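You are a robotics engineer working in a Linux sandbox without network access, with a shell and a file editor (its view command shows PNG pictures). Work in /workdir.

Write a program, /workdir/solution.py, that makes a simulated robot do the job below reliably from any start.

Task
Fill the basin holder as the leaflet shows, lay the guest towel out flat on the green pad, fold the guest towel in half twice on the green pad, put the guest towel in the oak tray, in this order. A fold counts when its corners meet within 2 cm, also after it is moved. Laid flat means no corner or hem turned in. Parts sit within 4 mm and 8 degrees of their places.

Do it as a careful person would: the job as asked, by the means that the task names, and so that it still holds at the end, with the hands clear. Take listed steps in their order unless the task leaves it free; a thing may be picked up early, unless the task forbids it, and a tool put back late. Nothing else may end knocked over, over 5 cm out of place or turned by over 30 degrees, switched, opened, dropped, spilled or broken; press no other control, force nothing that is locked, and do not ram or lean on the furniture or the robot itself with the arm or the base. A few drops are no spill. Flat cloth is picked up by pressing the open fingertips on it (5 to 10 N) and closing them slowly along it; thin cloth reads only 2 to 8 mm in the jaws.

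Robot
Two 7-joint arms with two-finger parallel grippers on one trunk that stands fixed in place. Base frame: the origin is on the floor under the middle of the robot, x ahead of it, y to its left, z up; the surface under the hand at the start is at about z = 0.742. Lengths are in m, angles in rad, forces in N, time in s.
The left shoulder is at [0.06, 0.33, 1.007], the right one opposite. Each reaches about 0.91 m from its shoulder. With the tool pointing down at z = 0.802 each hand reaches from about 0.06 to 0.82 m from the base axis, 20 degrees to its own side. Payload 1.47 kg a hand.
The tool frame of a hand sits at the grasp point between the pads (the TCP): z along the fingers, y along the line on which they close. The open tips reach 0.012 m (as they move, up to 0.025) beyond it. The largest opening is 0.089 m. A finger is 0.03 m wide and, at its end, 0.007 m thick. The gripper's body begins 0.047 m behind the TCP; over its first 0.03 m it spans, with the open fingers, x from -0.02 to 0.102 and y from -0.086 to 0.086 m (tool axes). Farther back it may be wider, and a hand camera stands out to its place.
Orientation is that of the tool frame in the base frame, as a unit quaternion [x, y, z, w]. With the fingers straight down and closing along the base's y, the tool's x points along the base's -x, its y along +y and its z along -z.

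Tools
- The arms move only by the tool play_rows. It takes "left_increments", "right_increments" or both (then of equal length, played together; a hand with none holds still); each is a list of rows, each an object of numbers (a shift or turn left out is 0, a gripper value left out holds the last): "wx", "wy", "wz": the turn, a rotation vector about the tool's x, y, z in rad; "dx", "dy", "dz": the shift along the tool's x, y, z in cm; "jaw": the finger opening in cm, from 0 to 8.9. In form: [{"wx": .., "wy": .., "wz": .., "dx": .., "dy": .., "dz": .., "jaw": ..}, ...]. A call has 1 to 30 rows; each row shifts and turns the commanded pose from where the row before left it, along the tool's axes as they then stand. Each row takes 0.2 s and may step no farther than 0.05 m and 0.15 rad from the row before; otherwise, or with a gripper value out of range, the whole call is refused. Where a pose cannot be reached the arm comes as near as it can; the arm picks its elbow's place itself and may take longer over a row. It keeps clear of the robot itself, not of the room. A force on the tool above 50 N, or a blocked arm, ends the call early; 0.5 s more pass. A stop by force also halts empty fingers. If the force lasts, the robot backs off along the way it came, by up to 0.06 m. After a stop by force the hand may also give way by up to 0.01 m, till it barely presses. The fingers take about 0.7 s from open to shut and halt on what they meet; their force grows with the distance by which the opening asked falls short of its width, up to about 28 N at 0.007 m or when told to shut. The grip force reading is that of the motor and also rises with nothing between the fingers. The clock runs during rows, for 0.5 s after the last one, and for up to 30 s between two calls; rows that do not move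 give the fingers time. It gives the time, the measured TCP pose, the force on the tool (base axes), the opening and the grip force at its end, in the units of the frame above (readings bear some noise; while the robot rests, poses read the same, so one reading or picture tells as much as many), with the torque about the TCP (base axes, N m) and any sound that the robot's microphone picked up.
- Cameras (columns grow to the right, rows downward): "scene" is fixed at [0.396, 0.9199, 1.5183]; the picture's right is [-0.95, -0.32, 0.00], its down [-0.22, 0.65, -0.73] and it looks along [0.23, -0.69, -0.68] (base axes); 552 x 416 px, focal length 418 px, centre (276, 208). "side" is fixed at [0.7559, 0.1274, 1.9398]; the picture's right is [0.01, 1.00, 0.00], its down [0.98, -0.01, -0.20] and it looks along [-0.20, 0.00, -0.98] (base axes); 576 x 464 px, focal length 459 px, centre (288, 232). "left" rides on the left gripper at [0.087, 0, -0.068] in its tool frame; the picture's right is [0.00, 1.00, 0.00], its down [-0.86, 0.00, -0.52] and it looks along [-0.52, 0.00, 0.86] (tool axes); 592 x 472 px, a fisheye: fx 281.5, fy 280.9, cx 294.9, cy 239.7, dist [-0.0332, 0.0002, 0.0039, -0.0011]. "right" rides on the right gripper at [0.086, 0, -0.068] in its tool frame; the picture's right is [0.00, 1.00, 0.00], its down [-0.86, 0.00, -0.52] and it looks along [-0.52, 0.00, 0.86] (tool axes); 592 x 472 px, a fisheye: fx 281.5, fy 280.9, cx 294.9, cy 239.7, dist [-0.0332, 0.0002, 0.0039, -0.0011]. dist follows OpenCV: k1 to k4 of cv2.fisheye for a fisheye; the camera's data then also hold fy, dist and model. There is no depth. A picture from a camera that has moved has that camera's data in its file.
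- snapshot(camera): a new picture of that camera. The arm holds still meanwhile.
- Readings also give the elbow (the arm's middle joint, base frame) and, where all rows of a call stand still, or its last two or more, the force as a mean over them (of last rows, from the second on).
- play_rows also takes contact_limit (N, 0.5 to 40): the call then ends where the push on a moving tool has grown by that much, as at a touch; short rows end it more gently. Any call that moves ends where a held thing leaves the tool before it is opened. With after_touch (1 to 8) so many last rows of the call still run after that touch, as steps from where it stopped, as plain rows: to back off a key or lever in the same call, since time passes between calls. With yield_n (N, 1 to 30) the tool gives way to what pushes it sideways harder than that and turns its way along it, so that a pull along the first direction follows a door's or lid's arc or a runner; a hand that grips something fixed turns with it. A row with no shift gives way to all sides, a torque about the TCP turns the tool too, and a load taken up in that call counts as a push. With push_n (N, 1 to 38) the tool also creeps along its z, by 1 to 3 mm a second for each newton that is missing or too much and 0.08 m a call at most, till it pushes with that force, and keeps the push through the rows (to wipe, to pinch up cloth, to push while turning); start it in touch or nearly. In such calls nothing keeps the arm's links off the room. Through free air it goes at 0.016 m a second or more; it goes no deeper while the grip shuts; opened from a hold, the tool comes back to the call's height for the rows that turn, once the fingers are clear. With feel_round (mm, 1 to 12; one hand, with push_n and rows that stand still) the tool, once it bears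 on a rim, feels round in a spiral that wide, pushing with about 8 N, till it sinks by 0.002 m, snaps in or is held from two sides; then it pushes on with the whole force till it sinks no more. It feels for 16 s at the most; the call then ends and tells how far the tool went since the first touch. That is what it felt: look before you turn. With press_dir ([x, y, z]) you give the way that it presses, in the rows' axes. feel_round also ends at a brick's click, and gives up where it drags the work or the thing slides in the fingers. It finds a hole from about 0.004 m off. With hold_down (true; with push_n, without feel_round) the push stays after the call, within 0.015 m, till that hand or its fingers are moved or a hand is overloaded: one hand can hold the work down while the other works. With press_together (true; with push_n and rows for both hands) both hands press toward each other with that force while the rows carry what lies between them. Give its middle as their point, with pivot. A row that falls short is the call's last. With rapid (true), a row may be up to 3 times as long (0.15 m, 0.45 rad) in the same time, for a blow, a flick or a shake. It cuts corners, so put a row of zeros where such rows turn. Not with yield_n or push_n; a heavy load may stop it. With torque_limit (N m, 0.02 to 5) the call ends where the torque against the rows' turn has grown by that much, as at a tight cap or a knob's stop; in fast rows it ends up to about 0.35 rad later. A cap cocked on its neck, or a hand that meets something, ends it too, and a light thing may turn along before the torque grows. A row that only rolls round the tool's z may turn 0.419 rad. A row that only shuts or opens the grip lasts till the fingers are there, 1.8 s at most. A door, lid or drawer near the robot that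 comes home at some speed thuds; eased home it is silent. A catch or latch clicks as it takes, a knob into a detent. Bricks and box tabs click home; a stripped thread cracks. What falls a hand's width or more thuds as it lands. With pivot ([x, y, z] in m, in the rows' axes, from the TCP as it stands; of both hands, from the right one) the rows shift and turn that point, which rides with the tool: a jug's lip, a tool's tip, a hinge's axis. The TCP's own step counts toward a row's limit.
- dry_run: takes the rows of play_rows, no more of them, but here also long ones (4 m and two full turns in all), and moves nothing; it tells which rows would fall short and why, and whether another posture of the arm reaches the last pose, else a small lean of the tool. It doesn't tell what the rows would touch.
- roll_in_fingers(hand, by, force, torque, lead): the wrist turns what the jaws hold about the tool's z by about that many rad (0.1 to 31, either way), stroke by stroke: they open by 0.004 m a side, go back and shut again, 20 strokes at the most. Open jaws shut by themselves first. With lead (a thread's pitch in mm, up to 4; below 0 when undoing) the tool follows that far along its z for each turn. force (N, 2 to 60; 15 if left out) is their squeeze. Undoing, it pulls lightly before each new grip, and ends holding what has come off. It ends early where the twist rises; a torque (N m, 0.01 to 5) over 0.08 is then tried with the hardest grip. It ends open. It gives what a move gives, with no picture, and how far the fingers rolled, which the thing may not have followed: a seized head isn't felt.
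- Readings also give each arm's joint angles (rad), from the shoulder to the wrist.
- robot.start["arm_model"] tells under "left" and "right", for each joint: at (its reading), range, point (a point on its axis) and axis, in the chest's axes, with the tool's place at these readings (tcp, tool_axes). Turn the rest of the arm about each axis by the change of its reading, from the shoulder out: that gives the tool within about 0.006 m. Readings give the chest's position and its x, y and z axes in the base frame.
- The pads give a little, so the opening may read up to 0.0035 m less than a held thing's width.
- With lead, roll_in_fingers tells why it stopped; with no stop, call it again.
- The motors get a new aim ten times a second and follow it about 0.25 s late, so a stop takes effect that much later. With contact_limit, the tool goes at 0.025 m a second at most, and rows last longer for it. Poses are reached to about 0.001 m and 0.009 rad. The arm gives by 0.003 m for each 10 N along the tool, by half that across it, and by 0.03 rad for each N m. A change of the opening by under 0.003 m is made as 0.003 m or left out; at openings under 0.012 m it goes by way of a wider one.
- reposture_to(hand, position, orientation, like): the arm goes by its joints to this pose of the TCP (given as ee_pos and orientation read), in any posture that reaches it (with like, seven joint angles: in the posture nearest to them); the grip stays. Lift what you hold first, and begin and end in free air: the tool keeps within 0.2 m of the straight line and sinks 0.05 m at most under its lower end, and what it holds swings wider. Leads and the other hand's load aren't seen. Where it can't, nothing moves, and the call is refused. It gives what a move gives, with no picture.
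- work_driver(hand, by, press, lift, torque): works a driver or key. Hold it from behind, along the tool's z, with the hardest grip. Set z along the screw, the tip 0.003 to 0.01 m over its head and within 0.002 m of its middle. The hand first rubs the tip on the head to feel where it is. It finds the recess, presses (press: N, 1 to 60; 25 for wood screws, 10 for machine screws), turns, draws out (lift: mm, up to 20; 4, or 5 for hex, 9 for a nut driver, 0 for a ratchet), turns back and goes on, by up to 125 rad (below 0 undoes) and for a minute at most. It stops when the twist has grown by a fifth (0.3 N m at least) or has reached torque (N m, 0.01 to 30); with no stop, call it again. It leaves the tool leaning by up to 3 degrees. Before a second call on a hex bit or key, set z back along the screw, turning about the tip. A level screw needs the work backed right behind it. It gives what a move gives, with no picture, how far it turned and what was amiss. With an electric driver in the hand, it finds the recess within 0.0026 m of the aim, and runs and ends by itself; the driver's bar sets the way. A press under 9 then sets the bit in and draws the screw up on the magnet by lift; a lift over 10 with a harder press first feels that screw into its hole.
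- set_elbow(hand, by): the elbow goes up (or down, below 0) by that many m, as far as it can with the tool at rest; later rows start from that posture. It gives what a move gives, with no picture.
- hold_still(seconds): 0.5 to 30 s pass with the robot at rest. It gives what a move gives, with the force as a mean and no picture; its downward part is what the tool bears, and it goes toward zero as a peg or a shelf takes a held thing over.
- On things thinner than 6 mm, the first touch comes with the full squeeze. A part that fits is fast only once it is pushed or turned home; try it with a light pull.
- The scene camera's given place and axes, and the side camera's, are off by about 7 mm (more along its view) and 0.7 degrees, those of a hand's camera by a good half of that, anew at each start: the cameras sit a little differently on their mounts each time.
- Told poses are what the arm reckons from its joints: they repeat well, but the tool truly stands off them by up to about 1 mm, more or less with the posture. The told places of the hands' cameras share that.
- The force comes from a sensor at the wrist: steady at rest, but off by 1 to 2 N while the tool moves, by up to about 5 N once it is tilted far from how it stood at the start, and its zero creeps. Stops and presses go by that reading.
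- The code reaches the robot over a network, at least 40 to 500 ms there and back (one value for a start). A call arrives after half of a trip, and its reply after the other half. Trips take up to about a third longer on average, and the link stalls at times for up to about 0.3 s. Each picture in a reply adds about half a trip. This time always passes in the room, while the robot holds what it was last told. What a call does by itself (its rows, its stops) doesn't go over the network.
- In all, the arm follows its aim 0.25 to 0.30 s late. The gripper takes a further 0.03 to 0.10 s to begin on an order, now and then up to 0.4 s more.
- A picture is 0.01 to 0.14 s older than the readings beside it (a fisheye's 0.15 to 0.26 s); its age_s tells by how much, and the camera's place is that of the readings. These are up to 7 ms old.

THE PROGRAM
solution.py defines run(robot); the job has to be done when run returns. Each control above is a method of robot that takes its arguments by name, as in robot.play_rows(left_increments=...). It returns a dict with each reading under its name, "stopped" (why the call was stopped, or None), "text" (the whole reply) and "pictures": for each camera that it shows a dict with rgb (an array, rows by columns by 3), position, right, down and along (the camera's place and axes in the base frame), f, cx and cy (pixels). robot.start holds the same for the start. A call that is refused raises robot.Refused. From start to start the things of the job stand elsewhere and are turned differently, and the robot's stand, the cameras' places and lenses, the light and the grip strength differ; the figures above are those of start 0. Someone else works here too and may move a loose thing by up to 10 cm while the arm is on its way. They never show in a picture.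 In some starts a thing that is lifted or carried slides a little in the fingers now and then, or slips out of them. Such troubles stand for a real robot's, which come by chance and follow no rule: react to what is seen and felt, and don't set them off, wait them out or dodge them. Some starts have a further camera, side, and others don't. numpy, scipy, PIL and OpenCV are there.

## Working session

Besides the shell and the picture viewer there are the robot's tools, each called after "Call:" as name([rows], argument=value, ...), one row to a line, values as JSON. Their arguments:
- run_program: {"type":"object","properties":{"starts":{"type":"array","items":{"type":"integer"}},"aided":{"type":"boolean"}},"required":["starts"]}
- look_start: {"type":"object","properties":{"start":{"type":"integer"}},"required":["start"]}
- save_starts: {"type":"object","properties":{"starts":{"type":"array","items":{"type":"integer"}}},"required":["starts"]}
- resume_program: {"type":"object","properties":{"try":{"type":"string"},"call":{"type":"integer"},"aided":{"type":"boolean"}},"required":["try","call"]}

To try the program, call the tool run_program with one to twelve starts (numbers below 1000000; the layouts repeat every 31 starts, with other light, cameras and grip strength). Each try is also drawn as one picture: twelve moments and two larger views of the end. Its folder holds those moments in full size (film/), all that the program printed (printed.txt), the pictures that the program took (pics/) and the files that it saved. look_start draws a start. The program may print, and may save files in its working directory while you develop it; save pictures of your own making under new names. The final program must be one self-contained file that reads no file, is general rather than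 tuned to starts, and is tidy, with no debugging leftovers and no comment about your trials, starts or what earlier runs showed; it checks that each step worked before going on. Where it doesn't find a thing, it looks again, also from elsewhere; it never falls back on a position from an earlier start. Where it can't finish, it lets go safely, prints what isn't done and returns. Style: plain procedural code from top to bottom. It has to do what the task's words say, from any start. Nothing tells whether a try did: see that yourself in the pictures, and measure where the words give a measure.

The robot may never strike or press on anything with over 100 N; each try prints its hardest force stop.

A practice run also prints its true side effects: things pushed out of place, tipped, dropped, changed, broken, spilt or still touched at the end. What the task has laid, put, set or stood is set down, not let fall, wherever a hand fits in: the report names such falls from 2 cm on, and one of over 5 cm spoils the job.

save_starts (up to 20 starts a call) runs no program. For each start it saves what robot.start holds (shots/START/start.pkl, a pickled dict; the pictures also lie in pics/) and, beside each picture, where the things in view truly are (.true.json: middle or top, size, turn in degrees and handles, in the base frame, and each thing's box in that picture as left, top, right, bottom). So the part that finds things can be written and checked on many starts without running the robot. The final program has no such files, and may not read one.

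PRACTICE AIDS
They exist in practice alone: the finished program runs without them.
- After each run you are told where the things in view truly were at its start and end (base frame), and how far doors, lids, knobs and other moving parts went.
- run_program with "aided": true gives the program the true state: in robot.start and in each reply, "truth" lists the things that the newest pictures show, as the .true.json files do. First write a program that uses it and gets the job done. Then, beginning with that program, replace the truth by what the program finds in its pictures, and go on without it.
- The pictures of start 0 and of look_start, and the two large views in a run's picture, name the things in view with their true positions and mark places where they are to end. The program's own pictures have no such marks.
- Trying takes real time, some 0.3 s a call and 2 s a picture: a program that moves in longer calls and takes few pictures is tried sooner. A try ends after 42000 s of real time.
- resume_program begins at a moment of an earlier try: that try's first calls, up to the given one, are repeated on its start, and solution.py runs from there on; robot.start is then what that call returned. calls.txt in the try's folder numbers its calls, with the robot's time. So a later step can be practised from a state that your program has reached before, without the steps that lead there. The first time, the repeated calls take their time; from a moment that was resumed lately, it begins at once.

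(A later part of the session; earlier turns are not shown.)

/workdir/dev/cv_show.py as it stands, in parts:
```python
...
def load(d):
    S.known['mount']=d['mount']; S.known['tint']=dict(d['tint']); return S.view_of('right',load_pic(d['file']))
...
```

```bash
cd /workdir; cat dev/p3_see.py
```

```text
# ---------------------------------------------------------------- seeing rigid things

CELL = 0.002
CELLS = np.moveaxis(np.mgrid[0.2:1.1:CELL, -0.75:0.8:CELL], 0, -1)


def cell_of(xy):
    """The indices of the cells at these places."""
    index = np.clip(np.rint((np.asarray(xy)[..., :2] - CELLS[0, 0]) / CELL), 0, np.array(CELLS.shape[:2]) - 1).astype(int)
    return index[..., 0], index[..., 1]


def cells_near(xy, reach):
    (top, bottom), (first, last) = cell_of([xy[:2] - reach, xy[:2] + reach])
    return CELLS[top:bottom + 1, first:last + 1]


def map_table(views):
    """Note the cells that show bare table or pad, and those of the table that are clear of the leaflet."""
    bare, shown = 0.0, 0.0
    for view in views:
        pixels = project(view, on_z(CELLS, TABLE_Z))
        bare, shown = bare + sample(pad_colour(view) | table_colour(view), pixels), shown + sample(view["free"], pixels)
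    bare = largest(ndimage.binary_opening(ndimage.binary_closing(bare > 0.5 * shown + 0.1, iterations=2), iterations=4))
    x, y = np.moveaxis(pad_local(CELLS), -1, 0)
    if "table" not in known:
        paper = (tinted(BEAKER, views, on_z(CELLS, TABLE_Z)) > 0.3) & (x > 0)
        paper = ndimage.binary_opening(ndimage.binary_closing(paper, np.ones((21, 21))), np.ones((41, 41)))
        known["table"] = (x > -PAD_HALF[0] - 0.02) & (x < 0.42) & (y < np.percentile(y[bare & (x < 0)], 99) - 0.01) & ~paper
    known["bare"] = bare & known["table"]


def placed(frame, points):
    """Points given in a frame (origin, axes), in the base frame."""
    return frame[0] + np.asarray(points, float) @ frame[1].T


def within(frame, points):
    """Points of the base frame, in a frame."""
    return (np.asarray(points, float) - frame[0]) @ frame[1]


def level_at(xy):
    return PAD_Z if (np.abs(pad_local(xy)) < PAD_HALF).all() else TABLE_Z


def upright(xy, yaw=0.0):
    return at(xy, level_at(xy)), spin(yaw * UP)


def fallen(name, xy, yaw):
    """The frame of a part that lies with its middle at this place and its top toward yaw."""
    thickness, _, height = THINGS[name]["size"]
    return at(xy - heading(yaw) * height / 2, level_at(xy) + thickness / 2), spin(yaw * UP) @ spin([0, np.pi / 2, 0])


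def lies(frame):
    return frame[1][2, 2] < 0.5


def ring(radius, z, angles, x=0.0):
    """Points on a level circle, and its way at each."""
    return on_z([x, 0] + radius * heading(angles).T, z), on_z(heading(angles + np.pi / 2).T, 0.0)


def segment(a, b, count):
    """Points on a straight edge, clear of its ends, and its way at each."""
    a, b = np.array(a, float), np.array(b, float)
    return a + np.linspace(0.12, 0.88, count)[:, None] * (b - a), np.tile(unit(b - a), (count, 1))


def rectangle(length, width, z, x=0.0):
    corners = [(x + a * length / 2, b * width / 2, z) for a, b in ((1, 1), (-1, 1), (-1, -1), (1, -1))]
    return [segment(a, b, 4 + int(np.hypot(a[0] - b[0], a[1] - b[1]) / 0.008)) for a, b in zip(corners, np.roll(corners, 1, 0))]


def round_edges(thing, eye):
    (foot, low), (waist, high), (top, height) = thing["rings"]
    facing, arc = bearing(eye), np.linspace(-1, 1, 12)
    edges = [ring(top, height, facing + np.pi + np.linspace(-1, 1, 24) * (3.0 if top > 0.02 else 1.6))]
    if eye[2] < height:
        edges = [ring(top, height, facing + 1.1 * arc)]
    if np.hypot(*eye[:2]) > 1.5 * waist + 0.15 * abs(eye[2]):
        graze = np.arccos(waist / np.hypot(*eye[:2]))
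        edges += [segment(at(foot * heading(side), low), at(waist * heading(side), high), 12) for side in (facing - graze, facing + graze)]
        edges.append(ring(foot, low, facing + np.pi * (eye[2] < 0) + 1.1 * arc))
        edges += [ring(waist, z, facing + 0.8 * arc[::2] + 0.07) for z in thing.get("label", ())]
    return edges


def soap_edges(thing, eye):
    """The edges of the faces that look toward the eye, and those of the label."""
    half, middle = np.array(thing["size"]) / 2, thing["size"][2] / 2 * UP
    edges = []
    for axis in range(3):
        first, second = np.eye(3)[axis - 1], np.eye(3)[axis - 2]
        for normals in ((a * first, b * second) for a in (1, -1) for b in (1, -1)):
            centre, reach = middle + sum(normals) * half, np.eye(3)[axis] * half
            if max(normal @ unit(eye - centre) for normal in normals) > 0.15:
                edges.append(segment(centre - reach, centre + reach, 4 + int(half[axis] / 0.004)))
    if abs(unit(eye - middle)[0]) > 0.4:
        edges += [segment((np.sign(eye[0]) * half[0], -0.02, z), (np.sign(eye[0]) * half[0], 0.02, z), 8) for z in thing["label"]]
    return edges


def edges_of(name, eye):
    """Points on the edges that a thing shows to an eye, and the edges' ways, all in the thing's frame."""
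    thing = THINGS[name]
    if name in PARTS:
        edges = soap_edges(thing, eye) if name == SOAP else round_edges(thing, eye)
    else:
        edges = rectangle(*thing["size"])
    for part in PARTS if name == HOLDER else ():
        socket, bore, height = THINGS[part]["socket"], THINGS[part]["bore"], thing["size"][2]
        if part not in known["seated"]:
            edges += rectangle(*bore, height, socket) if part == SOAP else [ring(bore / 2, height, np.arange(16) * np.pi / 8, socket)]
    return np.concatenate([points for points, _ in edges]), np.concatenate([ways for _, ways in edges])


def gap_to(name, frame, points):
    """About how far outside a thing each of these points lies."""
    size, local = np.array(THINGS[name]["size"]), within(frame, points)
    beside = (np.abs(local[..., :2]) - size[:2] / 2).max(-1)
    if "rings" in THINGS[name]:
        beside = np.hypot(local[..., 0], local[..., 1]) - size[0] / 2
    if name == TRAY:  # only its rim is in the way
        beside = np.abs(beside + 0.003) - 0.003
    return np.maximum(beside, np.abs(local[..., 2] - size[2] / 2) - size[2] / 2)


def held_frame(hand_pose=None):
    """The frame of the part in the left hand, if that is in this pose."""
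    point, axes = hand_pose or pose("left")
    return point + axes @ known["held"]["offset"], axes @ known["held"]["turn"]


def unhidden(eye, points, but):
    """Which of these points no part but the one named hides from the eye."""
    frames = dict(known["frames"], **({known["held"]["name"]: held_frame()} if "held" in known else {}))
    sights = points[:, None] + np.linspace(0.01, 0.8, 40)[:, None] * (eye - points)[:, None]
    clear = points[:, 2] > (TABLE_Z + THINGS[HOLDER]["size"][2] + 0.003) * (but in known["seated"])
    for name in PARTS:
        if name != but and name in frames:
            clear &= gap_to(name, frames[name], sights).min(1) > 0.002
    return clear


def likeness(view, name, pixels):
    """From 0 to 1, how much each of these pixels has a thing's tint."""
    red, blue, red_spread, blue_spread = THINGS[name]["tint"]
    off = ((sample(view["red"], pixels) - red) / red_spread) ** 2 + ((sample(view["blue"], pixels) - blue) / blue_spread) ** 2
    return np.exp(-off ** 2)


def match_edges(view, name, frame, reach):
    """For a thing's edge points in a view: those points, the edge pixels within reach, the normals, the contrasts."""
    eye = camera_pose(view)[0]
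    local, ways = edges_of(name, within(frame, eye))
    points = placed(frame, local)
    pixels = project(view, points)
    normals = across((project(view, points + 1e-4 * ways @ frame[1].T) - pixels).T).T
    normals /= np.linalg.norm(normals, axis=1, keepdims=True) + 1e-12
    width = 1.5 + reach * view["f"] / np.linalg.norm(points - eye, axis=1).mean()
    offsets = np.arange(-width - 2, width + 2.1, 0.25)
    lines = pixels[:, None] + offsets[:, None] * normals[:, None]
    colours = sample(view["rgb"], lines)
    change = ndimage.gaussian_filter1d(colours, 3.0, axis=1, order=1) * 4 / (colours.mean((1, 2))[:, None, None] + 15)
    slope = np.linalg.norm(change - 0.6 * change.mean(-1, keepdims=True), axis=-1)
    peaks = (slope >= np.roll(slope, 1, 1)) & (slope > np.roll(slope, -1, 1)) & (np.abs(offsets) <= width)
    own = 0.4 + ndimage.maximum_filter1d(likeness(view, name, lines), 21, axis=1)
    best = np.argmax(peaks * own * np.sqrt(slope) * np.exp(-0.7 * (offsets / width) ** 2), axis=1)
    each = np.arange(len(points))
    seen = (sample(view["free"], lines).min(1) > 0.9) & unhidden(eye, points, name)
    return local[seen], lines[each, best][seen], normals[seen], (slope * peaks)[each, best][seen]


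def match_all(view, name, frame, reach):
    """As match_edges, with the parts in the holder counted as belonging to it."""
    matches = [match_edges(view, name, frame, reach)]
    for part in known["seated"] if name == HOLDER else ():
        seat = [THINGS[part]["socket"], 0, SOCKET_FLOOR]
        local, found, normals, contrasts = match_edges(view, part, (placed(frame, seat), frame[1]), reach)
        matches.append((local[::2] + seat, found[::2], normals[::2], contrasts[::2]))
    return [np.concatenate(column) for column in zip(*matches)]


def fit(name, views, frame, freedom, reaches=(0.005, 0.003, 0.001)):
    """Move a frame till the thing's edges lie on those in the views. Gives it, and how well they match, from 0 to 1.

    Each row of freedom is a shift and a turn in the base frame, of the size that may be expected."""
    def moved(values):
        twist = values @ freedom
        return frame[0] + twist[:3], spin(twist[3:]) @ frame[1]

    def misses(values):
        now = moved(values)
        return np.concatenate([((project(view, placed(now, local)) - found) * normals).sum(1)
                               for view, (local, found, normals, _) in zip(views, matches)])

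    values = np.zeros(len(freedom))
    for reach in reaches:
        matches = [match_all(view, name, moved(values), reach) for view in views]
        weights = np.minimum(1, np.concatenate([match[3] for match in matches]) / 0.03)
        if len(weights) < 12:
            return frame, 0.0
        values = least_squares(lambda values: np.r_[weights * misses(values), 0.5 * values], values,
                               loss="cauchy", f_scale=0.4 + 250 * reach, max_nfev=15).x
    return moved(values), np.mean(weights * np.exp(-(misses(values) / 1.2) ** 4))


def on_table(name, frame):
    """The ways in which a thing on the table can be off."""
    sizes = [0.005, 0.005, 0.0005 * (name == HOLDER), 0, 0, 0.1 * ("rings" not in THINGS[name] or lies(frame))]
    return np.diag(sizes)[np.flatnonzero(sizes)]


def tinted(name, views, points):
    """For each of a two-dimensional array of points, how much it has the thing's tint in the views that show it."""
    total, count = 0.0, 0.2
    for view in views:
        pixels = project(view, points)
        shown = sample(view["free"], pixels)
        if points.size < 100:
            shown = shown * unhidden(camera_pose(view)[0], points.reshape(-1, 3), name).reshape(shown.shape)
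        total, count = total + shown * likeness(view, name, pixels), count + shown
    return total / count


def shows_tint(name, views, frame):
    """From 0 to 1, how much a thing's upper end has its tint, if it is in this frame."""
    length, width, height = THINGS[name]["size"]
    marks = [(0, 0, height - below) for below in (0.003, 0.007, 0.015, 0.025)]
    if name == BEAKER:
        marks = ring(width / 2 - 0.001, height, np.arange(12) * np.pi / 6)[0]
    if name not in PARTS:
        marks = [(x, y * (width / 2 - 0.004), height) for x in np.linspace(-0.45, 0.45, 8) * length for y in (1, -1)]
    return min(1.0, np.percentile(tinted(name, views, placed(frame, [marks])), 70) / 0.4)


def spots(name, views, cells, level, half, count):
    """The places and turns at which a level rectangle, disc or rim best explains a thing's tint over these cells."""
    prints = (tinted(name, views, on_z(cells, TABLE_Z + level)) * known["table"][cell_of(cells)]).astype(np.float32)
    reach = int(np.linalg.norm(half) / CELL) + 8
    grid = np.moveaxis(np.mgrid[-reach:reach + 1, -reach:reach + 1], 0, -1) * CELL
    yaws, scores = np.arange(0, np.pi, 0.006 / max(half)) if len(half) == 2 else [0.0], []
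    for yaw in yaws:
        local = np.abs(grid @ np.array([heading(yaw), across(heading(yaw))]).T)
        beyond = (local - half).max(-1) if len(half) == 2 else np.linalg.norm(local, axis=-1) - half[0]
        inside, halo = beyond < -0.001, (beyond > 0.004) & (beyond < 0.013)
        if name == BEAKER and len(half) == 1:
            inside = np.abs(beyond - 0.001) < 0.0013
        scores.append(cv2.filter2D(prints, -1, inside / inside.sum() - halo / halo.sum(), borderType=cv2.BORDER_CONSTANT))
    turns, scores, found = np.argmax(scores, axis=0), np.max(scores, axis=0), []
    while len(found) < count and scores.max() > 0.15:
        best = np.unravel_index(scores.argmax(), scores.shape)
        found.append((cells[best], yaws[turns[best]]))
        scores[np.linalg.norm(cells - cells[best], axis=-1) < max(half)] = 0
    return found


def verified(name, views, guess):
    """A guess at a thing's frame after fitting, and its merit from 0 to 1: how well its edges and its tint match."""
    frame, match = fit(name, views, guess, on_table(name, guess))
    return frame, match * (0.65 + 0.35 * shows_tint(name, views, frame))


def locate(name, views, cells, least=0.55):
    """The frame of a thing that stands or lies over these cells, or None if no place has this merit."""
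    thing = THINGS[name]
    length, width, height = thing["size"]
    half = [thing["rings"][2][0]] if "rings" in thing else [length / 2, width / 2]
    guesses = [upright(xy, yaw + turn) for xy, yaw in spots(name, views, cells, height - 0.001, half, 4)
               for turn in ((0, np.pi) if name == HOLDER else (0,))]
    if name in PARTS:
        guesses += [fallen(name, xy, yaw + turn) for xy, yaw in spots(name, views, cells, length * 0.7, [height / 2, width / 2], 2)
                    for turn in np.arange(0, 6, np.pi / 2 if name == SOAP else np.pi)]
    results = [verified(name, views, guess) for guess in guesses]
    frame, merit = max(results, key=lambda result: result[1] - 0.05 * lies(result[0]), default=(None, 0))
    if frame and merit < 0.8:
        results = [verified(name, views, (frame[0] + shift * at(heading(angle), 0), frame[1]))
                   for shift in ((0.006,) if name in PARTS else (0.011, 0.022)) for angle in np.arange(6) * np.pi / 3]
        frame, merit = max(results + [(frame, merit)], key=lambda result: result[1])
    dbg("locate", name, frame and (frame[0], lies(frame)), sorted([(round(m, 2), int(lies(f))) for f, m in results])[::-1][:3])  #DBG
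    known["last"] = results  #DBG
    return frame if merit > least else None
```

```bash
cd /workdir; cat dev/p0_head.py dev/p2_camera.py; ls runs/027_start330 ; ls runs/027_start330/pics | wc -l
```

```text
"""Fill the basin holder, lay the guest towel flat, fold it twice and put it in the oak tray."""
import itertools

import cv2
import numpy as np
from scipy import ndimage
from scipy.optimize import least_squares
from scipy.spatial.transform import Rotation

HANDS = ("left", "right")
OTHER = {"left": "right", "right": "left"}
SIDE = {"left": 1.0, "right": -1.0}
UP = np.array([0.0, 0.0, 1.0])

# Sizes of the things, in m.
TABLE_Z = 0.740
PAD_Z = 0.742
TRAY_FLOOR = 0.746
PAD_HALF = np.array([0.225, 0.255])
TOWEL_LONG, TOWEL_SHORT, LAYER = 0.437, 0.277, 0.006
STRIP, PACKET = 0.145, 0.222  # the towel's width after the first fold, and its length after the second

# The rigid things, in frames at the middle of their feet, with z up and x along the holder.
#   size: along x, y and z.  rings: radius and height of the foot, of the body's upper end and of the top.
#   tint: red and blue against the pad's green, and how far they may stray.  label: the heights of a pale band.
#   socket, bore: its place along the holder and that hole's size.  grip: where the pads hold it, over its foot.
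HOLDER, BEAKER, SOAP, TRAY = "basin holder", "tooth beaker", "wrapped soap", "oak tray"
BOTTLE = dict(size=(0.03, 0.03, 0.083), rings=((0.015, 0.002), (0.015, 0.058), (0.01, 0.083)), label=(0.024, 0.05),
              bore=0.0317, grip=0.05)
WOOD = (0.44, -0.16, 0.13, 0.17)
THINGS = {
    "toothbrush tube": dict(size=(0.02, 0.02, 0.1), rings=((0.009, 0.002), (0.0096, 0.096), (0.0096, 0.097)),
                            tint=(0.38, -0.75, 0.16, 0.5), label=(0.06, 0.064), socket=-0.1028, bore=0.0198, grip=0.07),
    BEAKER: dict(size=(0.056, 0.056, 0.085), rings=((0.026, 0.002), (0.028, 0.085), (0.026, 0.085)),
                 tint=(0.265, 0.12, 0.06, 0.065), socket=-0.0518, bore=0.0538, grip=0.062),
    "mouthwash bottle": dict(BOTTLE, tint=(-0.2, 0.38, 0.25, 0.18), socket=0.0021),
    "hand cream bottle": dict(BOTTLE, tint=(0.53, 0.2, 0.16, 0.12), socket=0.05),
    SOAP: dict(size=(0.018, 0.05, 0.045), tint=(0.09, -0.01, 0.065, 0.1), label=(0.023, 0.04), socket=0.0962,
               bore=(0.0196, 0.0515), grip=0.04),
    HOLDER: dict(size=(0.243, 0.072, 0.03), tint=WOOD),
    TRAY: dict(size=(0.33, 0.215, 0.028), tint=WOOD),
}
PARTS = list(THINGS)[:5]  # in the leaflet's order
SOCKET_FLOOR = 0.009

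PATIENCE = 2000.0  # the time in s after which the towel is given up

# What the program has learnt so far: the last readings, the commanded poses, the things' places.
known = {}


class Trouble(Exception):
    """A step did not work."""


# ---------------------------------------------------------------- the hand cameras

def view_of(hand, picture):
    """A hand's picture with its colours as logs of red and blue over green, and the parts free of the gripper."""
    rgb = picture["rgb"].astype(np.float32)
    logs = np.log(cv2.GaussianBlur(rgb, (0, 0), 0.8) + 2)
    view = dict(picture, hand=hand, rgb=rgb, light=logs[..., 1], tint=logs[..., [0, 2]] - logs[..., 1:2])
    rows, columns = np.indices(rgb.shape[:2])
    inside = np.hypot(columns - view["cx"], rows - view["cy"]) < 1.02 * view["f"]
    body = rows > view["cy"] + 0.55 * view["f"]
    dark = (rgb.max(-1) < 62) & (rows > view["cy"]) & (np.abs(view["tint"]).max(-1) < 0.3)
    fingers = ndimage.binary_propagation(body, mask=body | ndimage.binary_opening(dark, iterations=2))
    fingers = cv2.morphologyEx(fingers.astype(np.uint8), cv2.MORPH_CLOSE, np.ones((11, 11), np.uint8))
    view["free"] = inside & (cv2.dilate(fingers, np.ones((9, 9), np.uint8)) == 0)
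    green = view["free"] & (view["tint"][..., 0] < -0.09) & (view["tint"][..., 1] < -0.05) & (view["light"] > 4.2)
    if green.sum() > 8000 or hand not in known["tint"]:
        known["tint"][hand] = np.median(view["tint"][green], axis=0) if green.any() else np.array([-0.21, -0.25])
    view["red"], view["blue"] = np.moveaxis(view["tint"] - known["tint"][hand], -1, 0).astype(np.float32)
    return view


def look(hand):
    return view_of(hand, call("snapshot", camera=hand)["pictures"][hand])


def camera_pose(view, mount=None):
    """The camera's place and axes, with its mount's error taken out."""
    mount = known["mount"].get(view["hand"], np.zeros(6)) if mount is None else mount
    axes = np.array([view["right"], view["down"], view["along"]], float).T
    return view["position"] + axes @ mount[:3], axes @ spin(mount[3:])


def bend(view, angle):
    k = view["dist"]
    return angle * (1 + angle ** 2 * (k[0] + angle ** 2 * (k[1] + angle ** 2 * (k[2] + angle ** 2 * k[3]))))


def project(view, points):
    """The pixels of points in the base frame."""
    origin, axes = camera_pose(view)
    x, y, z = np.moveaxis((np.asarray(points, float) - origin) @ axes, -1, 0)
    radius = np.hypot(x, y) + 1e-12
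    scale = bend(view, np.minimum(np.arctan2(radius, z), 1.6)) / radius
    return np.stack([view["cx"] + view["f"] * scale * x, view["cy"] + view["fy"] * scale * y], -1)


def rays(view, pixels, mount=None):
    """The camera's place and the directions in which it sees these pixels."""
    origin, axes = camera_pose(view, mount)
    pixels = np.asarray(pixels, float)
    x, y = (pixels[..., 0] - view["cx"]) / view["f"], (pixels[..., 1] - view["cy"]) / view["fy"]
    radius = np.hypot(x, y) + 1e-12
    angle = radius
    for _ in range(6):
        angle = angle + radius - bend(view, angle)
    return origin, np.stack([np.sin(angle) * x / radius, np.sin(angle) * y / radius, np.cos(angle)], -1) @ axes.T


def on_level(view, pixels, z, mount=None):
    """Where the pixels' rays meet the level z, as x and y."""
    origin, ways = rays(view, pixels, mount)
    return origin[:2] + ways[..., :2] * (z - origin[2]) / np.minimum(ways[..., 2:], -1e-3)


def sample(image, pixels):
    """An image's values at a two-dimensional array of pixels."""
    return cv2.remap(image.astype(np.float32), pixels.astype(np.float32), None, cv2.INTER_LINEAR)


def on_z(xy, z):
    return np.concatenate([xy, np.broadcast_to(z, np.shape(xy)[:-1])[..., None]], -1)


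def largest(mask):
    labels, count = ndimage.label(mask)
    return labels == 1 + np.argmax(np.bincount(labels.ravel())[1:]) if count else np.zeros(mask.shape, bool)


def pad_colour(view):
    return view["free"] & (np.abs(view["red"]) < 0.13) & (np.abs(view["blue"]) < 0.13)


def table_colour(view):
    return view["free"] & (np.abs(view["red"] - 0.3) < 0.06) & (np.abs(view["blue"] - 0.02) < 0.06)


# ---------------------------------------------------------------- the pad, and the cameras' mounts

def pad_axes(pad=None):
    yaw = (known["pad"] if pad is None else pad)[2]
    return np.array([heading(yaw), across(heading(yaw))]).T


def pad_point(x, y):
    """The point x beyond and y to the left of the pad's middle."""
    return known["pad"][:2] + pad_axes() @ [x, y]


def pad_local(xy):
    return (np.asarray(xy)[..., :2] - known["pad"][:2]) @ pad_axes()


def rough_pad(views):
    """The pad's middle and turn from the green in these views, or None."""
    grid = np.moveaxis(np.mgrid[0.15:1.15:0.004, -0.6:0.6:0.004], 0, -1)
    green = np.zeros(grid.shape[:2], bool)
    for view in views:
        green |= sample(pad_colour(view), project(view, on_z(grid, PAD_Z))) > 0.5
    green = largest(ndimage.binary_opening(green, np.ones((7, 7))))
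    if green.sum() < 5000:
        return None
    middle, size, degrees = cv2.minAreaRect(grid[green].astype(np.float32))
    if np.abs(np.sort(size) - 2 * PAD_HALF).max() > 0.05:
        return None
    return np.r_[middle, wrap(4 * np.radians(degrees)) / 4]


def pad_edge_pixels(view, width):
    """Pixels on the pad's edges, sought within width of where they should be, and each edge's normal."""
    offsets = np.linspace(-width, width, 41)
    spots, normals = [], []
    for normal in np.array([[1.0, 0], [-1, 0], [0, 1], [0, -1]]):
        reach = np.abs(across(normal)) @ PAD_HALF - 0.02
        for along in np.arange(-reach, reach, 0.008):
            spots.append(normal * PAD_HALF + along * across(normal))
            normals.append(normal)
    spots, normals = np.array(spots), np.array(normals)
    lines = known["pad"][:2] + (spots[:, None] + offsets[:, None] * normals[:, None]) @ pad_axes().T
    pixels = project(view, on_z(lines, PAD_Z))
    redness = sample(view["rgb"][..., 0], pixels)
    inner, outer = redness[:, :4].mean(1), redness[:, -4:].mean(1)
    good = (sample(pad_colour(view), pixels)[:, :4].min(1) > 0.9) & (sample(view["free"], pixels).min(1) > 0.9)
    good &= (sample(view["red"], pixels)[:, -3] > 0.22) & (sample(view["blue"], pixels)[:, -3] < 0.15) & (outer > 1.3 * inner)
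    share = (redness - inner[:, None]) / (outer - inner + 1e-6)[:, None]
    after = np.clip(np.argmax(share > 0.5, axis=1), 1, 40)
    each = np.arange(len(spots))
    part = (0.5 - share[each, after - 1]) / (share[each, after] - share[each, after - 1] + 1e-9)
    found = pixels[each, after - 1] + np.clip(part, 0, 1)[:, None] * (pixels[each, after] - pixels[each, after - 1])
    return found[good], normals[good]


def calibrate(views):
    """Fit the pad's place and the errors of the cameras' mounts to the pad's edges in these views."""
    def misses(values):
        out = [values[3:15] / np.tile([0.004] * 3 + [0.007] * 3, 2)]
        for view, (pixels, normals) in zip(views, edges):
            mount = values[3:9] if view["hand"] == "left" else values[9:15]
            seen = on_level(view, pixels, PAD_Z, mount)
            distance = np.linalg.norm(on_z(seen, PAD_Z) - view["position"], axis=1)
            local = (seen - values[:2]) @ pad_axes(values)
            beyond = (local * normals).sum(1) - np.abs(normals) @ PAD_HALF
            out.append(beyond / distance ** 2 * (view["position"][2] - PAD_Z) * view["f"])
        return np.concatenate(out)

    values = np.r_[known["pad"], np.zeros(12)]
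    for width in (0.022, 0.012, 0.01):
        edges = [pad_edge_pixels(view, width) for view in views]
        values = least_squares(misses, values, loss="soft_l1", f_scale=0.5, x_scale=0.003).x
        known["pad"], known["mount"] = values[:3], {"left": values[3:9], "right": values[9:15]}
    dbg("calibrated", np.round(values * 1000, 1).tolist(), [len(e[0]) for e in edges], np.median(np.abs(misses(values))))  #DBG


def find_pad():
    """Look at the pad with both hands from several sides, and give those views."""
    views = [view_of(hand, known["robot"].start["pictures"][hand]) for hand in HANDS]
    reposture("left", np.array([0.45, 0.30, 1.06]), tool(-0.5))
    reposture("right", np.array([0.45, -0.20, 1.06]), tool(0.4))
    for left, right in (((0.50, 0.16), (0.50, -0.16)), ((0.58, 0.28), (0.58, -0.04)), ((0.58, 0.04), (0.58, -0.28))):
        go({"left": [leaning("left", at(left, 1.06), 0.0, 0.2)], "right": [leaning("right", at(right, 1.06), 0.0, 0.2)]}, rest=1)
        views += [look(hand) for hand in HANDS]
        known["pad"] = rough_pad(views)
        if known["pad"] is not None:
            break
    else:
        raise Trouble("the green pad was not found")
    go({hand: [leaning(hand, at(pad_point(-0.06, SIDE[hand] * 0.2), 0.97), -SIDE[hand] * np.pi / 2)] for hand in HANDS}, rest=1)
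    return views + [look(hand) for hand in HANDS]


calls.txt
film
film.png
pics
printed.txt
solution.py
356
```

```bash
cd /workdir; cat dev/p1_motion.py; grep -n "def note\|def track" -A32 dev/p3_holder.py | head -90
```

```text
# ---------------------------------------------------------------- geometry

def unit(v):
    v = np.asarray(v, float)
    return v / (np.linalg.norm(v) + 1e-12)


def wrap(angle):
    return (angle + np.pi) % (2 * np.pi) - np.pi


def bearing(v):
    return np.arctan2(v[1], v[0])


def heading(angle):
    return np.array([np.cos(angle), np.sin(angle)])


def across(v):
    """The level vector a quarter turn to the left of v."""
    return np.array([-v[1], v[0]])


def at(xy, z):
    return np.array([xy[0], xy[1], z], float)


def spin(vector):
    return Rotation.from_rotvec(np.asarray(vector, float)).as_matrix()


def turn_between(a, b):
    return Rotation.from_matrix(a.T @ b).as_rotvec()


def tool(yaw, lean=0.0, towards=None):
    """Tool axes: fingers down, camera on the side of yaw, the tips leaning to the bearing given."""
    c, s = np.cos(yaw), np.sin(yaw)
    towards = yaw if towards is None else towards
    return spin(-lean * at(across(heading(towards)), 0)) @ np.array([[c, s, 0], [s, -c, 0], [0, 0, -1.0]])


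def tip_reach(opening):
    """How far the fingertips stand beyond the TCP at this opening."""
    return np.sqrt(0.055 ** 2 - (opening / 2 - 0.009) ** 2) - 0.030


# ---------------------------------------------------------------- the arms

def shoulder(hand):
    return known["chest"] + known["chest_axes"] @ known["model"][hand]["point"][0]


def outward(hand, point):
    return bearing(np.asarray(point)[:2] - shoulder(hand)[:2])


def stretch_of(hand, point, axes):
    """How far from the shoulder the wrist has to be for this pose; the arm spans 0.649 m."""
    wrist = point - 0.247 * axes[:, 2] - shoulder(hand)
    along = wrist @ axes[:, 2]
    return np.hypot(along, np.linalg.norm(wrist - along * axes[:, 2]) - 0.076)


def in_reach(hand, point, axes):
    return stretch_of(hand, point, axes) < 0.636


def leaning(hand, point, yaw, least=0.0):
    """The pose at this point that leans outward no more than the reach asks for."""
    for lean in np.arange(least, 1.4, 0.04):
        axes = tool(yaw, lean, outward(hand, point))
        if stretch_of(hand, point, axes) < 0.62:
            break
    return np.asarray(point, float), axes


def easy_yaw(hand, point, yaw):
    """Of yaw and its opposite, the one with the last joint nearer to the middle of its range."""
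    out = outward(hand, point)
    return out + wrap(2 * (yaw - out)) / 2


def forward(hand, joints):
    """The TCP, the tool axes, and the joints' points and axes at these joint angles."""
    model = known["model"][hand]
    turn, shift, points, axes = known["chest_axes"], known["chest"], [], []
    for point, axis, angle in zip(np.array(model["point"]), model["axis"], np.subtract(joints, model["at"])):
        points.append(turn @ point + shift)
        axes.append(turn @ unit(axis))
        step = spin(unit(axis) * angle)
        shift, turn = shift + turn @ (point - step @ point), turn @ step
    return turn @ model["tcp"] + shift, turn @ np.array(model["tool_axes"]).T, np.array(points), np.array(axes)


def inverse(hand, point, axes, joints=None):
    """Joint angles for a pose, elbow up unless others are given to begin from; None if out of reach."""
    model = known["model"][hand]
    low, high = np.array(model["range"]).T
    if joints is None:
        out = outward(hand, point)
        joints = np.array([out * model["axis"][0][2], 0.2, 0, 1.6, 0, 1.3, SIDE[hand] * wrap(bearing(axes[:, 0]) - out)])
    for _ in range(60):
        tcp, now, points, pivots = forward(hand, joints)
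        miss = np.r_[point - tcp, 0.3 * now @ turn_between(now, axes)]
        if np.linalg.norm(miss) < 5e-4:
            return joints
        slope = np.r_[np.cross(pivots, tcp - points).T, 0.3 * pivots.T]
        step = slope.T @ np.linalg.solve(slope @ slope.T + 1e-4 * np.eye(6), miss)
        joints = np.clip(joints + step * min(1, 0.3 / np.abs(step).max()), low + 0.05, high - 0.05)
    return None


def pose(hand):
    reply = known["reply"]
    return np.array(reply[hand + "_ee_pos"], float), Rotation.from_quat(reply[hand + "_orientation"]).as_matrix()


def opening(hand):
    return known["reply"][hand + "_opening"]


def call(control, **arguments):
    try:
        reply = getattr(known["robot"], control)(**arguments)
    except known["robot"].Refused as refusal:
        raise Trouble("%s was refused: %s" % (control, refusal)) from None
    if "left_ee_pos" in reply:
        known["reply"] = reply
    dbg_reply(control, reply)  #DBG
    return reply


def rows_along(poses, costs, count, ease):
    """So many rows that lead through the poses; costs is the running length of the way in rows."""
    share = np.arange(1, count + 1) / count
    if ease:
        share = share - 0.6 * np.sin(2 * np.pi * share) / (2 * np.pi)
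    rows, (point, axes) = [], poses[0]
    for cost in share * costs[-1]:
        leg = min(np.searchsorted(costs, cost, "right"), len(poses) - 1)
        part = (cost - costs[leg - 1]) / (costs[leg] - costs[leg - 1])
        (p0, a0), (p1, a1) = poses[leg - 1], poses[leg]
        next_point, next_axes = p0 + part * (p1 - p0), a0 @ spin(part * turn_between(a0, a1))
        values = np.r_[100 * axes.T @ (next_point - point), turn_between(axes, next_axes)]
        rows.append(dict(zip(("dx", "dy", "dz", "wx", "wy", "wz"), values.tolist())))
        point, axes = next_point, next_axes
    return rows


def play(rows, **options):
    """Play each hand's rows together. Tells whether they all ran."""
    for first in range(0, len(next(iter(rows.values()))), 30):
        reply = call("play_rows", **{hand + "_increments": part[first:first + 30] for hand, part in rows.items()}, **options)
        if reply["stopped"] or "out of reach" in reply["text"]:
            known["aim"].update({hand: pose(hand) for hand in rows})
            return False
    return True


def roll_of(hand, point, axes):
    """About the last joint's angle in this pose: 0 with the camera on the far side."""
    out = outward(hand, point)
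    upright = Rotation.align_vectors([-UP], [axes[:, 2]])[0].as_matrix() @ axes
    return wrap(bearing(upright[:, 0]) - out)


def move(ways, speed=0.24, jaw=None, ease=False, rest=0, **options):
    """Lead each hand through its way, a list of points or (point, axes). Tells whether they all arrived."""
    plans = {}
    for hand, way in ways.items():
        poses = [known["aim"][hand]]
        for stop in way:
            stop = stop if isinstance(stop, tuple) else (np.asarray(stop, float), poses[-1][1])
            rolls = roll_of(hand, *poses[-1]), roll_of(hand, *stop)
            if abs(rolls[0] - rolls[1]) > 2.2:
                middle = (poses[-1][0] + stop[0]) / 2
                poses.append(leaning(hand, middle, outward(hand, middle) + np.mean(rolls)))
            poses.append(stop)
        legs = [max(np.linalg.norm(b[0] - a[0]) / (0.2 * speed), np.linalg.norm(turn_between(a[1], b[1])) / 0.145, 1e-6)
                for a, b in zip(poses, poses[1:])]
        plans[hand] = poses, np.r_[0, np.cumsum(legs)]
    count = int(np.ceil(max(costs[-1] for _, costs in plans.values()) * (1.6 if ease else 1)))
    rows = {hand: rows_along(*plan, count, ease) + [{"dz": 0.0}] * rest for hand, plan in plans.items()}
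    if jaw is not None:
        for hand in rows:
            rows[hand][0]["jaw"] = 100.0 * jaw
    if not play(rows, **options):
        return False
    for hand, (poses, _) in plans.items():
        astray = np.linalg.norm(pose(hand)[0] - poses[-1][0]) > 0.012
        known["aim"][hand] = pose(hand) if astray else poses[-1]
    return True


def go(ways, **options):
    """A move that has to arrive."""
    if not move(ways, **options):
        raise Trouble("a move was cut short: %s" % (known["reply"]["stopped"] or "out of reach"))


def aimed(hand, shift=0.0):
    return known["aim"][hand][0] + shift


def set_jaws(hands, width):
    play({hand: [{"jaw": 100.0 * width}] for hand in hands})


def reposture(hand, point, axes):
    """Go to a pose by the joints, elbow up."""
    joints = inverse(hand, point, axes)
    if joints is None:
        raise Trouble("no posture for the %s arm" % hand)
    call("reposture_to", hand=hand, position=np.asarray(point, float).tolist(),
         orientation=Rotation.from_matrix(axes).as_quat().tolist(), like=joints.tolist())
    known["aim"][hand] = pose(hand)


def wake(robot):
    start = robot.start
    known.clear()
    known.update(robot=robot, reply=start, model=start["arm_model"], chest=np.array(start["chest position"], float),
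                 chest_axes=np.array(start["chest axes"], float).T, mount={}, tint={}, frames={}, seated=[], slid=False)
    known["aim"] = {hand: pose(hand) for hand in HANDS}


148:def note(name, frame):
149-    """Keep a thing's frame. With the holder's go those of the parts in it, and the place where it belongs."""
150-    if name == HOLDER:
151-        frame = at(frame[0], np.clip(frame[0][2], TABLE_Z, PAD_Z)), frame[1]
152-        moved = HOLDER not in known["frames"] or np.linalg.norm(frame[0] - known["frames"][HOLDER][0]) > 0.025
153-        if moved and not known["slid"]:
154-            known["home"] = frame
155-    known["frames"][name] = frame
156-    known["frames"].update({part: seat_of(part) for part in known["seated"]})
157-
158-
159:def track(name, views, reach=0.2):
160-    """Bring a thing's frame up to date, seeking it within reach if it has moved. Gives how far it was off, or None."""
161-    old = known["frames"][name]
162-    frame, match = fit(name, views, old, on_table(name, old), (0.003, 0.002, 0.001))
163-    dbg("track", name, frame[0] - old[0], round(match, 2))  #DBG
164-    if match < (0.72 if name == HOLDER else 0.6):
165-        other = locate(name, views, cells_near(old[0], reach), max(0.72, match + 0.15))
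166-        if other is None and match < 0.55:
167-            return None
168-        frame = other or frame
169-    note(name, frame)
170-    marks = np.diag(THINGS[name]["size"]) / 2
171-    return np.linalg.norm(placed(frame, marks) - placed(old, marks), axis=1).max()
172-
173-
174-def is_seated(name, views):
175-    """Whether the views show this part standing at the bottom of its socket."""
176-    seat = seat_of(name)
177-    frame, match = fit(name, views, seat, 0.001 * np.eye(6)[:2], (0.003, 0.002, 0.001))
178-    dbg("seated?", name, frame[0] - seat[0], round(match, 2), round(float(shows_tint(name, views, frame)), 2))  #DBG
179-    return match > 0.75 - 0.3 * shows_tint(name, views, frame) and np.linalg.norm(frame[0] - seat[0]) < 0.005
180-
181-
182-def take_stock(views=()):
183-    """Find the holder and the parts, looking again from elsewhere for those that are missed."""
184-    cells, views = cells_near(pad_point(0.03, 0.36), 0.43), list(views)
185-    for turn in range(3):
186-        views += side_views(turn) if turn or not views else []
187-        map_table(views)
188-        if HOLDER not in known["frames"] or track(HOLDER, views, 0.4) is None:
189-            holder = locate(HOLDER, views, cells)
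190-            if holder is None:
191-                continue
```

```bash
cd /workdir; head -30 runs/027_start330/calls.txt | cut -c1-220; python3 - <<'E'
import glob,json,numpy as np
F=sorted(glob.glob('runs/027_start330/pics/*.png'),key=lambda f:int(f.split('/')[-1].split('_')[0]))
for f in F[:140]:
    j=json.load(open(f[:-3]+'json'))
    if f.endswith('right.png'): print(f.split('/')[-1],np.round(j['position'],3),np.round(j['along'],2))
E
cat dev/mont.py; cat dev/common.py | head -40; cat dev/dbg.py
```

```text
1 4.0 s reposture_to
2 7.6 s reposture_to
3 9.5 s play_rows
4 9.7 s snapshot
5 10.0 s snapshot
6 13.2 s play_rows
7 13.5 s snapshot
8 13.8 s snapshot
9 16.7 s play_rows
10 20.2 s play_rows
11 20.5 s snapshot
12 22.9 s play_rows
13 23.1 s snapshot
14 26.2 s play_rows
15 26.4 s snapshot
16 38.0 s play_rows
17 38.2 s snapshot
18 40.0 s play_rows
19 41.2 s play_rows
20 43.5 s play_rows
21 44.8 s play_rows
22 46.4 s play_rows
23 50.1 s play_rows
24 50.3 s snapshot
25 52.0 s play_rows
26 55.2 s play_rows
27 56.4 s play_rows
28 57.7 s play_rows
29 58.8 s play_rows
30 62.1 s play_rows
000_right.png [ 0.3   -0.056  1.132] [ 0.52 -0.   -0.86]
006_right.png [ 0.572 -0.165  1.142] [-0.35  0.06 -0.93]
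010_right.png [ 0.612 -0.067  1.037] [-0.01 -0.52 -0.86]
154_right.png [ 0.624 -0.283  1.064] [ 0.16 -0.53 -0.83]
156_right.png [ 0.648 -0.312  1.083] [-0.34  0.01 -0.94]
160_right.png [ 0.607 -0.115  1.077] [-0.01 -0.12 -0.99]
183_right.png [ 0.609 -0.114  1.074] [-0.   -0.12 -0.99]
201_right.png [ 0.607 -0.113  1.074] [-0.   -0.12 -0.99]
239_right.png [ 0.607 -0.115  1.077] [ 0.   -0.12 -0.99]
254_right.png [ 0.608 -0.114  1.075] [-0.   -0.13 -0.99]
271_right.png [ 0.606 -0.115  1.077] [ 0.   -0.13 -0.99]
284_right.png [ 0.606 -0.114  1.072] [-0.01 -0.13 -0.99]
301_right.png [ 0.609 -0.115  1.075] [-0.   -0.12 -0.99]
305_right.png [0.308 0.145 0.843] [ 0.91 -0.02 -0.42]
315_right.png [ 0.34  -0.426  1.024] [ 0.    0.51 -0.86]
323_right.png [ 0.458 -0.344  1.066] [-0.24 -0.01 -0.97]
327_right.png [ 0.606 -0.113  1.077] [ 0.   -0.12 -0.99]
330_right.png [ 0.458 -0.34   1.071] [-0.24 -0.01 -0.97]
344_right.png [ 0.606 -0.114  1.072] [-0.01 -0.12 -0.99]
361_right.png [ 0.606 -0.113  1.073] [-0.   -0.12 -0.99]
388_right.png [ 0.606 -0.114  1.077] [ 0.   -0.13 -0.99]
409_right.png [ 0.617 -0.177  1.072] [-0.   -0.13 -0.99]
424_right.png [ 0.607 -0.113  1.072] [-0.01 -0.14 -0.99]
440_right.png [ 0.605 -0.115  1.07 ] [-0.01 -0.12 -0.99]
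449_right.png [ 0.608 -0.115  1.077] [-0.   -0.13 -0.99]
464_right.png [ 0.608 -0.115  1.076] [ 0.   -0.13 -0.99]
476_right.png [ 0.608 -0.113  1.072] [-0.02 -0.13 -0.99]
493_right.png [ 0.605 -0.113  1.073] [ 0.   -0.12 -0.99]
496_right.png [0.3   0.141 0.84 ] [ 0.91 -0.02 -0.41]
506_right.png [ 0.339 -0.426  1.028] [-0.    0.51 -0.86]
513_right.png [ 0.459 -0.344  1.068] [-0.25 -0.02 -0.97]
518_right.png [ 0.607 -0.114  1.077] [ 0.   -0.13 -0.99]
521_right.png [ 0.458 -0.34   1.07 ] [-0.24 -0.01 -0.97]
534_right.png [ 0.607 -0.115  1.073] [-0.01 -0.12 -0.99]
551_right.png [ 0.607 -0.112  1.074] [-0.   -0.12 -0.99]
568_right.png [ 0.606 -0.112  1.073] [-0.   -0.12 -0.99]
584_right.png [ 0.606 -0.112  1.074] [-0.01 -0.12 -0.99]
601_right.png [ 0.607 -0.117  1.074] [-0.   -0.13 -0.99]
615_right.png [ 0.606 -0.116  1.071] [-0.   -0.12 -0.99]
631_right.png [ 0.609 -0.116  1.071] [-0.   -0.12 -0.99]
667_right.png [ 0.606 -0.115  1.077] [ 0.   -0.12 -0.99]
683_right.png [ 0.607 -0.114  1.078] [ 0.   -0.12 -0.99]
695_right.png [ 0.607 -0.115  1.071] [-0.01 -0.13 -0.99]
712_right.png [ 0.607 -0.114  1.077] [ 0.   -0.12 -0.99]
715_right.png [0.308 0.154 0.842] [ 0.91 -0.04 -0.41]
725_right.png [ 0.341 -0.424  1.027] [-0.01  0.51 -0.86]
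732_right.png [ 0.459 -0.34   1.068] [-0.25 -0.02 -0.97]
736_right.png [ 0.608 -0.115  1.077] [-0.   -0.12 -0.99]
739_right.png [ 0.458 -0.34   1.07 ] [-0.24 -0.   -0.97]
752_right.png [ 0.607 -0.116  1.072] [-0.01 -0.12 -0.99]
768_right.png [ 0.606 -0.112  1.074] [-0.01 -0.12 -0.99]
804_right.png [ 0.607 -0.114  1.077] [ 0.   -0.13 -0.99]
import sys, cv2, numpy as np
def mont(files, out, cols=3, scale=1.0, labels=None):
    ims=[]
    for i,f in enumerate(files):
        im=cv2.imread(f) if isinstance(f,str) else f
        if im is None: im=np.zeros((100,100,3),np.uint8)
        im=cv2.resize(im,None,fx=scale,fy=scale,interpolation=cv2.INTER_AREA if scale<1 else cv2.INTER_CUBIC)
        lab=labels[i] if labels else (f[-34:] if isinstance(f,str) else str(i))
        cv2.putText(im,str(lab),(4,14),0,0.45,(0,0,255),1)
        ims.append(im)
    h=max(i.shape[0] for i in ims); w=max(i.shape[1] for i in ims)
    rows=(len(ims)+cols-1)//cols
    M=np.zeros((rows*h,cols*w,3),np.uint8)
    for k,im in enumerate(ims):
        M[k//cols*h:k//cols*h+im.shape[0],k%cols*w:k%cols*w+im.shape[1]]=im
    cv2.imwrite(out,M)
if __name__=='__main__':
    mont(sys.argv[4:],sys.argv[1],int(sys.argv[2]),float(sys.argv[3]))
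import json,glob,pickle,numpy as np,cv2
def load_pic(path):
    d=json.load(open(path[:-4]+'.json'))
    for k in ('position','right','down','along','dist'):
        if k in d: d[k]=np.array(d[k],float)
    d['rgb']=cv2.imread(path)[:,:,::-1].copy()
    return d
def truth(s):
    T={}
    for f in glob.glob(f'/workdir/shots/{s}/pics/*.true.json'):
        for t in json.load(open(f))['things']: T[t['name']]=t
    return T
def start(s): return pickle.load(open(f'/workdir/shots/{s}/start.pkl','rb'))
def project(c,P):
    P=np.asarray(P,float)-c['position']
    x,y,z=P@c['right'],P@c['down'],P@c['along']
    if c.get('model')=='fisheye':
        r=np.hypot(x,y)+1e-12;th=np.arctan2(r,z);k=c['dist']
        td=th*(1+k[0]*th**2+k[1]*th**4+k[2]*th**6+k[3]*th**8)
        return np.stack([c['cx']+c['f']*td*x/r,c['cy']+c['fy']*td*y/r],-1)
    return np.stack([c['cx']+c['f']*x/z,c['cy']+c['f']*y/z],-1)
def save(p,rgb): cv2.imwrite(p,np.ascontiguousarray(rgb[:,:,::-1]))
import time as _time, pickle as _pickle
_D={'t0':_time.time(),'n':0,'truth':{}}
def dbg(*a):
    np.set_printoptions(precision=3,suppress=True,linewidth=200)
    with open('log.txt','a') as f: print(f"[{known['reply']['time']:.0f}/{_time.time()-_D['t0']:.0f} c{_D['n']}]",*a,file=f)
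def dbg_reply(control,r):
    _D['n']+=1
    if 'left_ee_pos' in r:
        with open('joints.txt','a') as f: print(_D['n'],control,*[f"{h[0]} {np.round(r[h+'_ee_pos'],2).tolist()} {np.round(r[h+'_joint angles'],2).tolist()} e{r[h+'_elbow'][2]:.2f}".replace(', ',',') for h in HANDS],file=f)
    if 'truth' in r: _D['truth'].update({t['name']:t for t in r['truth']})
    if control=='snapshot':
        with open('snaps.txt','a') as f: print(repr(dict(n=_D['n'],pose={h:[x.tolist() for x in pose(h)] for h in HANDS},open={h:opening(h) for h in HANDS},truth=[{k:v for k,v in t.items() if k not in('box','size')} for t in r.get('truth',[])],held={k:np.asarray(v).tolist() for k,v in known.get('held',{}).items()},frames={k:[x.tolist() for x in v] for k,v in known['frames'].items()},seated=known['seated'])),file=f)
    for line in r['text'].split('\n'):
        if not line.startswith(('time','left_','right_','chest','left joints','right joints','taken','stops so far')): dbg('   !',control,line[:150])
def dbg_state(tag,hands=None):
    r=known['reply'];t=_D['truth'].get('guest towel',{})
    dbg(tag,*[f"{h[0]}{np.round(r[h+'_ee_pos'],3).tolist()} F{r[h+'_force']} o{r[h+'_opening']*1000:.1f}" for h in (hands or HANDS)])
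    if t: dbg('      T',str(t['own_corners']).replace(' ','').replace('0.','.'),t['lies_open'],t['top_z'],{k:v for k,v in t.items() if k not in('own_corners','lies_open','top_z','name','corners','centre','box')} or '')
def dbg_image(tag,im):
    cv2.imwrite(f"d{_D['n']:03d}_{tag}.png",np.ascontiguousarray(np.clip(im,0,255).astype(np.uint8)[...,::-1]))
def dbg_dump(tag,obj):
    _pickle.dump(obj,open(f"d{_D['n']:03d}_{tag}.pkl",'wb'))


def dbg_map(cells):
    im=np.zeros(cells.shape+(3,),np.uint8); im[cells]=(170,100,190)
    px=lambda p:(int(round((p[1]-CELLS[0,0,1])/CELL)),int(round((p[0]-CELLS[0,0,0])/CELL)))
    cv2.polylines(im,[np.array([px(pad_point(a*PAD_HALF[0],b*PAD_HALF[1])) for a,b in((1,1),(1,-1),(-1,-1),(-1,1))])],True,(0,160,0),1)
    if cells.sum()>500:
        for t in tips_of(cells): cv2.circle(im,px(t['place']),3,(255,255,0),-1)
    for c in _D['truth'].get('guest towel',{}).get('own_corners',[]): cv2.circle(im,px(c),6,(0,255,255),1)
    dbg_image('map',im[::-1,::-1][70:420,60:560]); dbg_state('seen',[]) 


def dbg_fit(*a): pass
_N={'toothbrush tube':'tube','tooth beaker':'beak','mouthwash bottle':'blue','hand cream bottle':'pink','wrapped soap':'soap','basin holder':'hold'}
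def dbg_truth(tag,name=None):
    out=[]
    for n in ([name] if name else _N):
        t=_D['truth'].get(n)
        f=held_frame() if known.get('held',{}).get('name')==n else known['frames'].get(n)
        if not t: continue
        e='?' if f is None else np.round(1000*(placed(f,[0,0,THINGS[n]['size'][2]/2])-t['centre'])).astype(int).tolist()
        out.append(f"{_N[n]}{e}"+(f" tilt{t['tilt']} foot{t['foot_top_z'][0]}" if name or t['tilt']>3 else '')+(f" yaw{(np.degrees(bearing(f[1][:,0]))-t['yaw']+90)%180-90:.1f}" if f is not None and n in(SOAP,HOLDER) else ''))
    dbg(tag,'ERR',*out)


def dbg_fold(tag,cells=None):
    if tag=='flat': _D['flats']=_D.get('flats',0)+1
    t=_D['truth'].get('guest towel')
    s='' if cells is None else 'rect %s %.3f %.3f %.3f'%(np.round(rectangle_of(cells)[0],3).tolist(),bearing(rectangle_of(cells)[1])-np.pi/2,*rectangle_of(cells)[2:])
    if t:
        c=np.array(t['own_corners']); c=c[np.argsort(c[:,2])]
        d=np.linalg.norm(c[:,None,:2]-c[None,:,:2],axis=-1)
        if d.max()<.12: s+=' MAX %d rel %s'%(1000*d.max(),np.rint(1000*(c[1:,:2]-c[0,:2])).astype(int).tolist())
        else:
            for side in (c[c[:,1]>c[:,1].mean()],c[c[:,1]<=c[:,1].mean()]):
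                if len(side)==2: s+=' pair %s'%np.rint(1000*(side[1]-side[0])).astype(int).tolist()
        s+=' open %s top %s'%(t['lies_open'],t['top_z'])
    dbg('==',tag,s)
```

```bash
cd /workdir; P=runs/027_start330/pics; python3 dev/mont.py /tmp/m.png 2 1.0 $P/154_right.png $P/156_right.png $P/315_right.png $P/323_right.png
```

```text
(no output)
```

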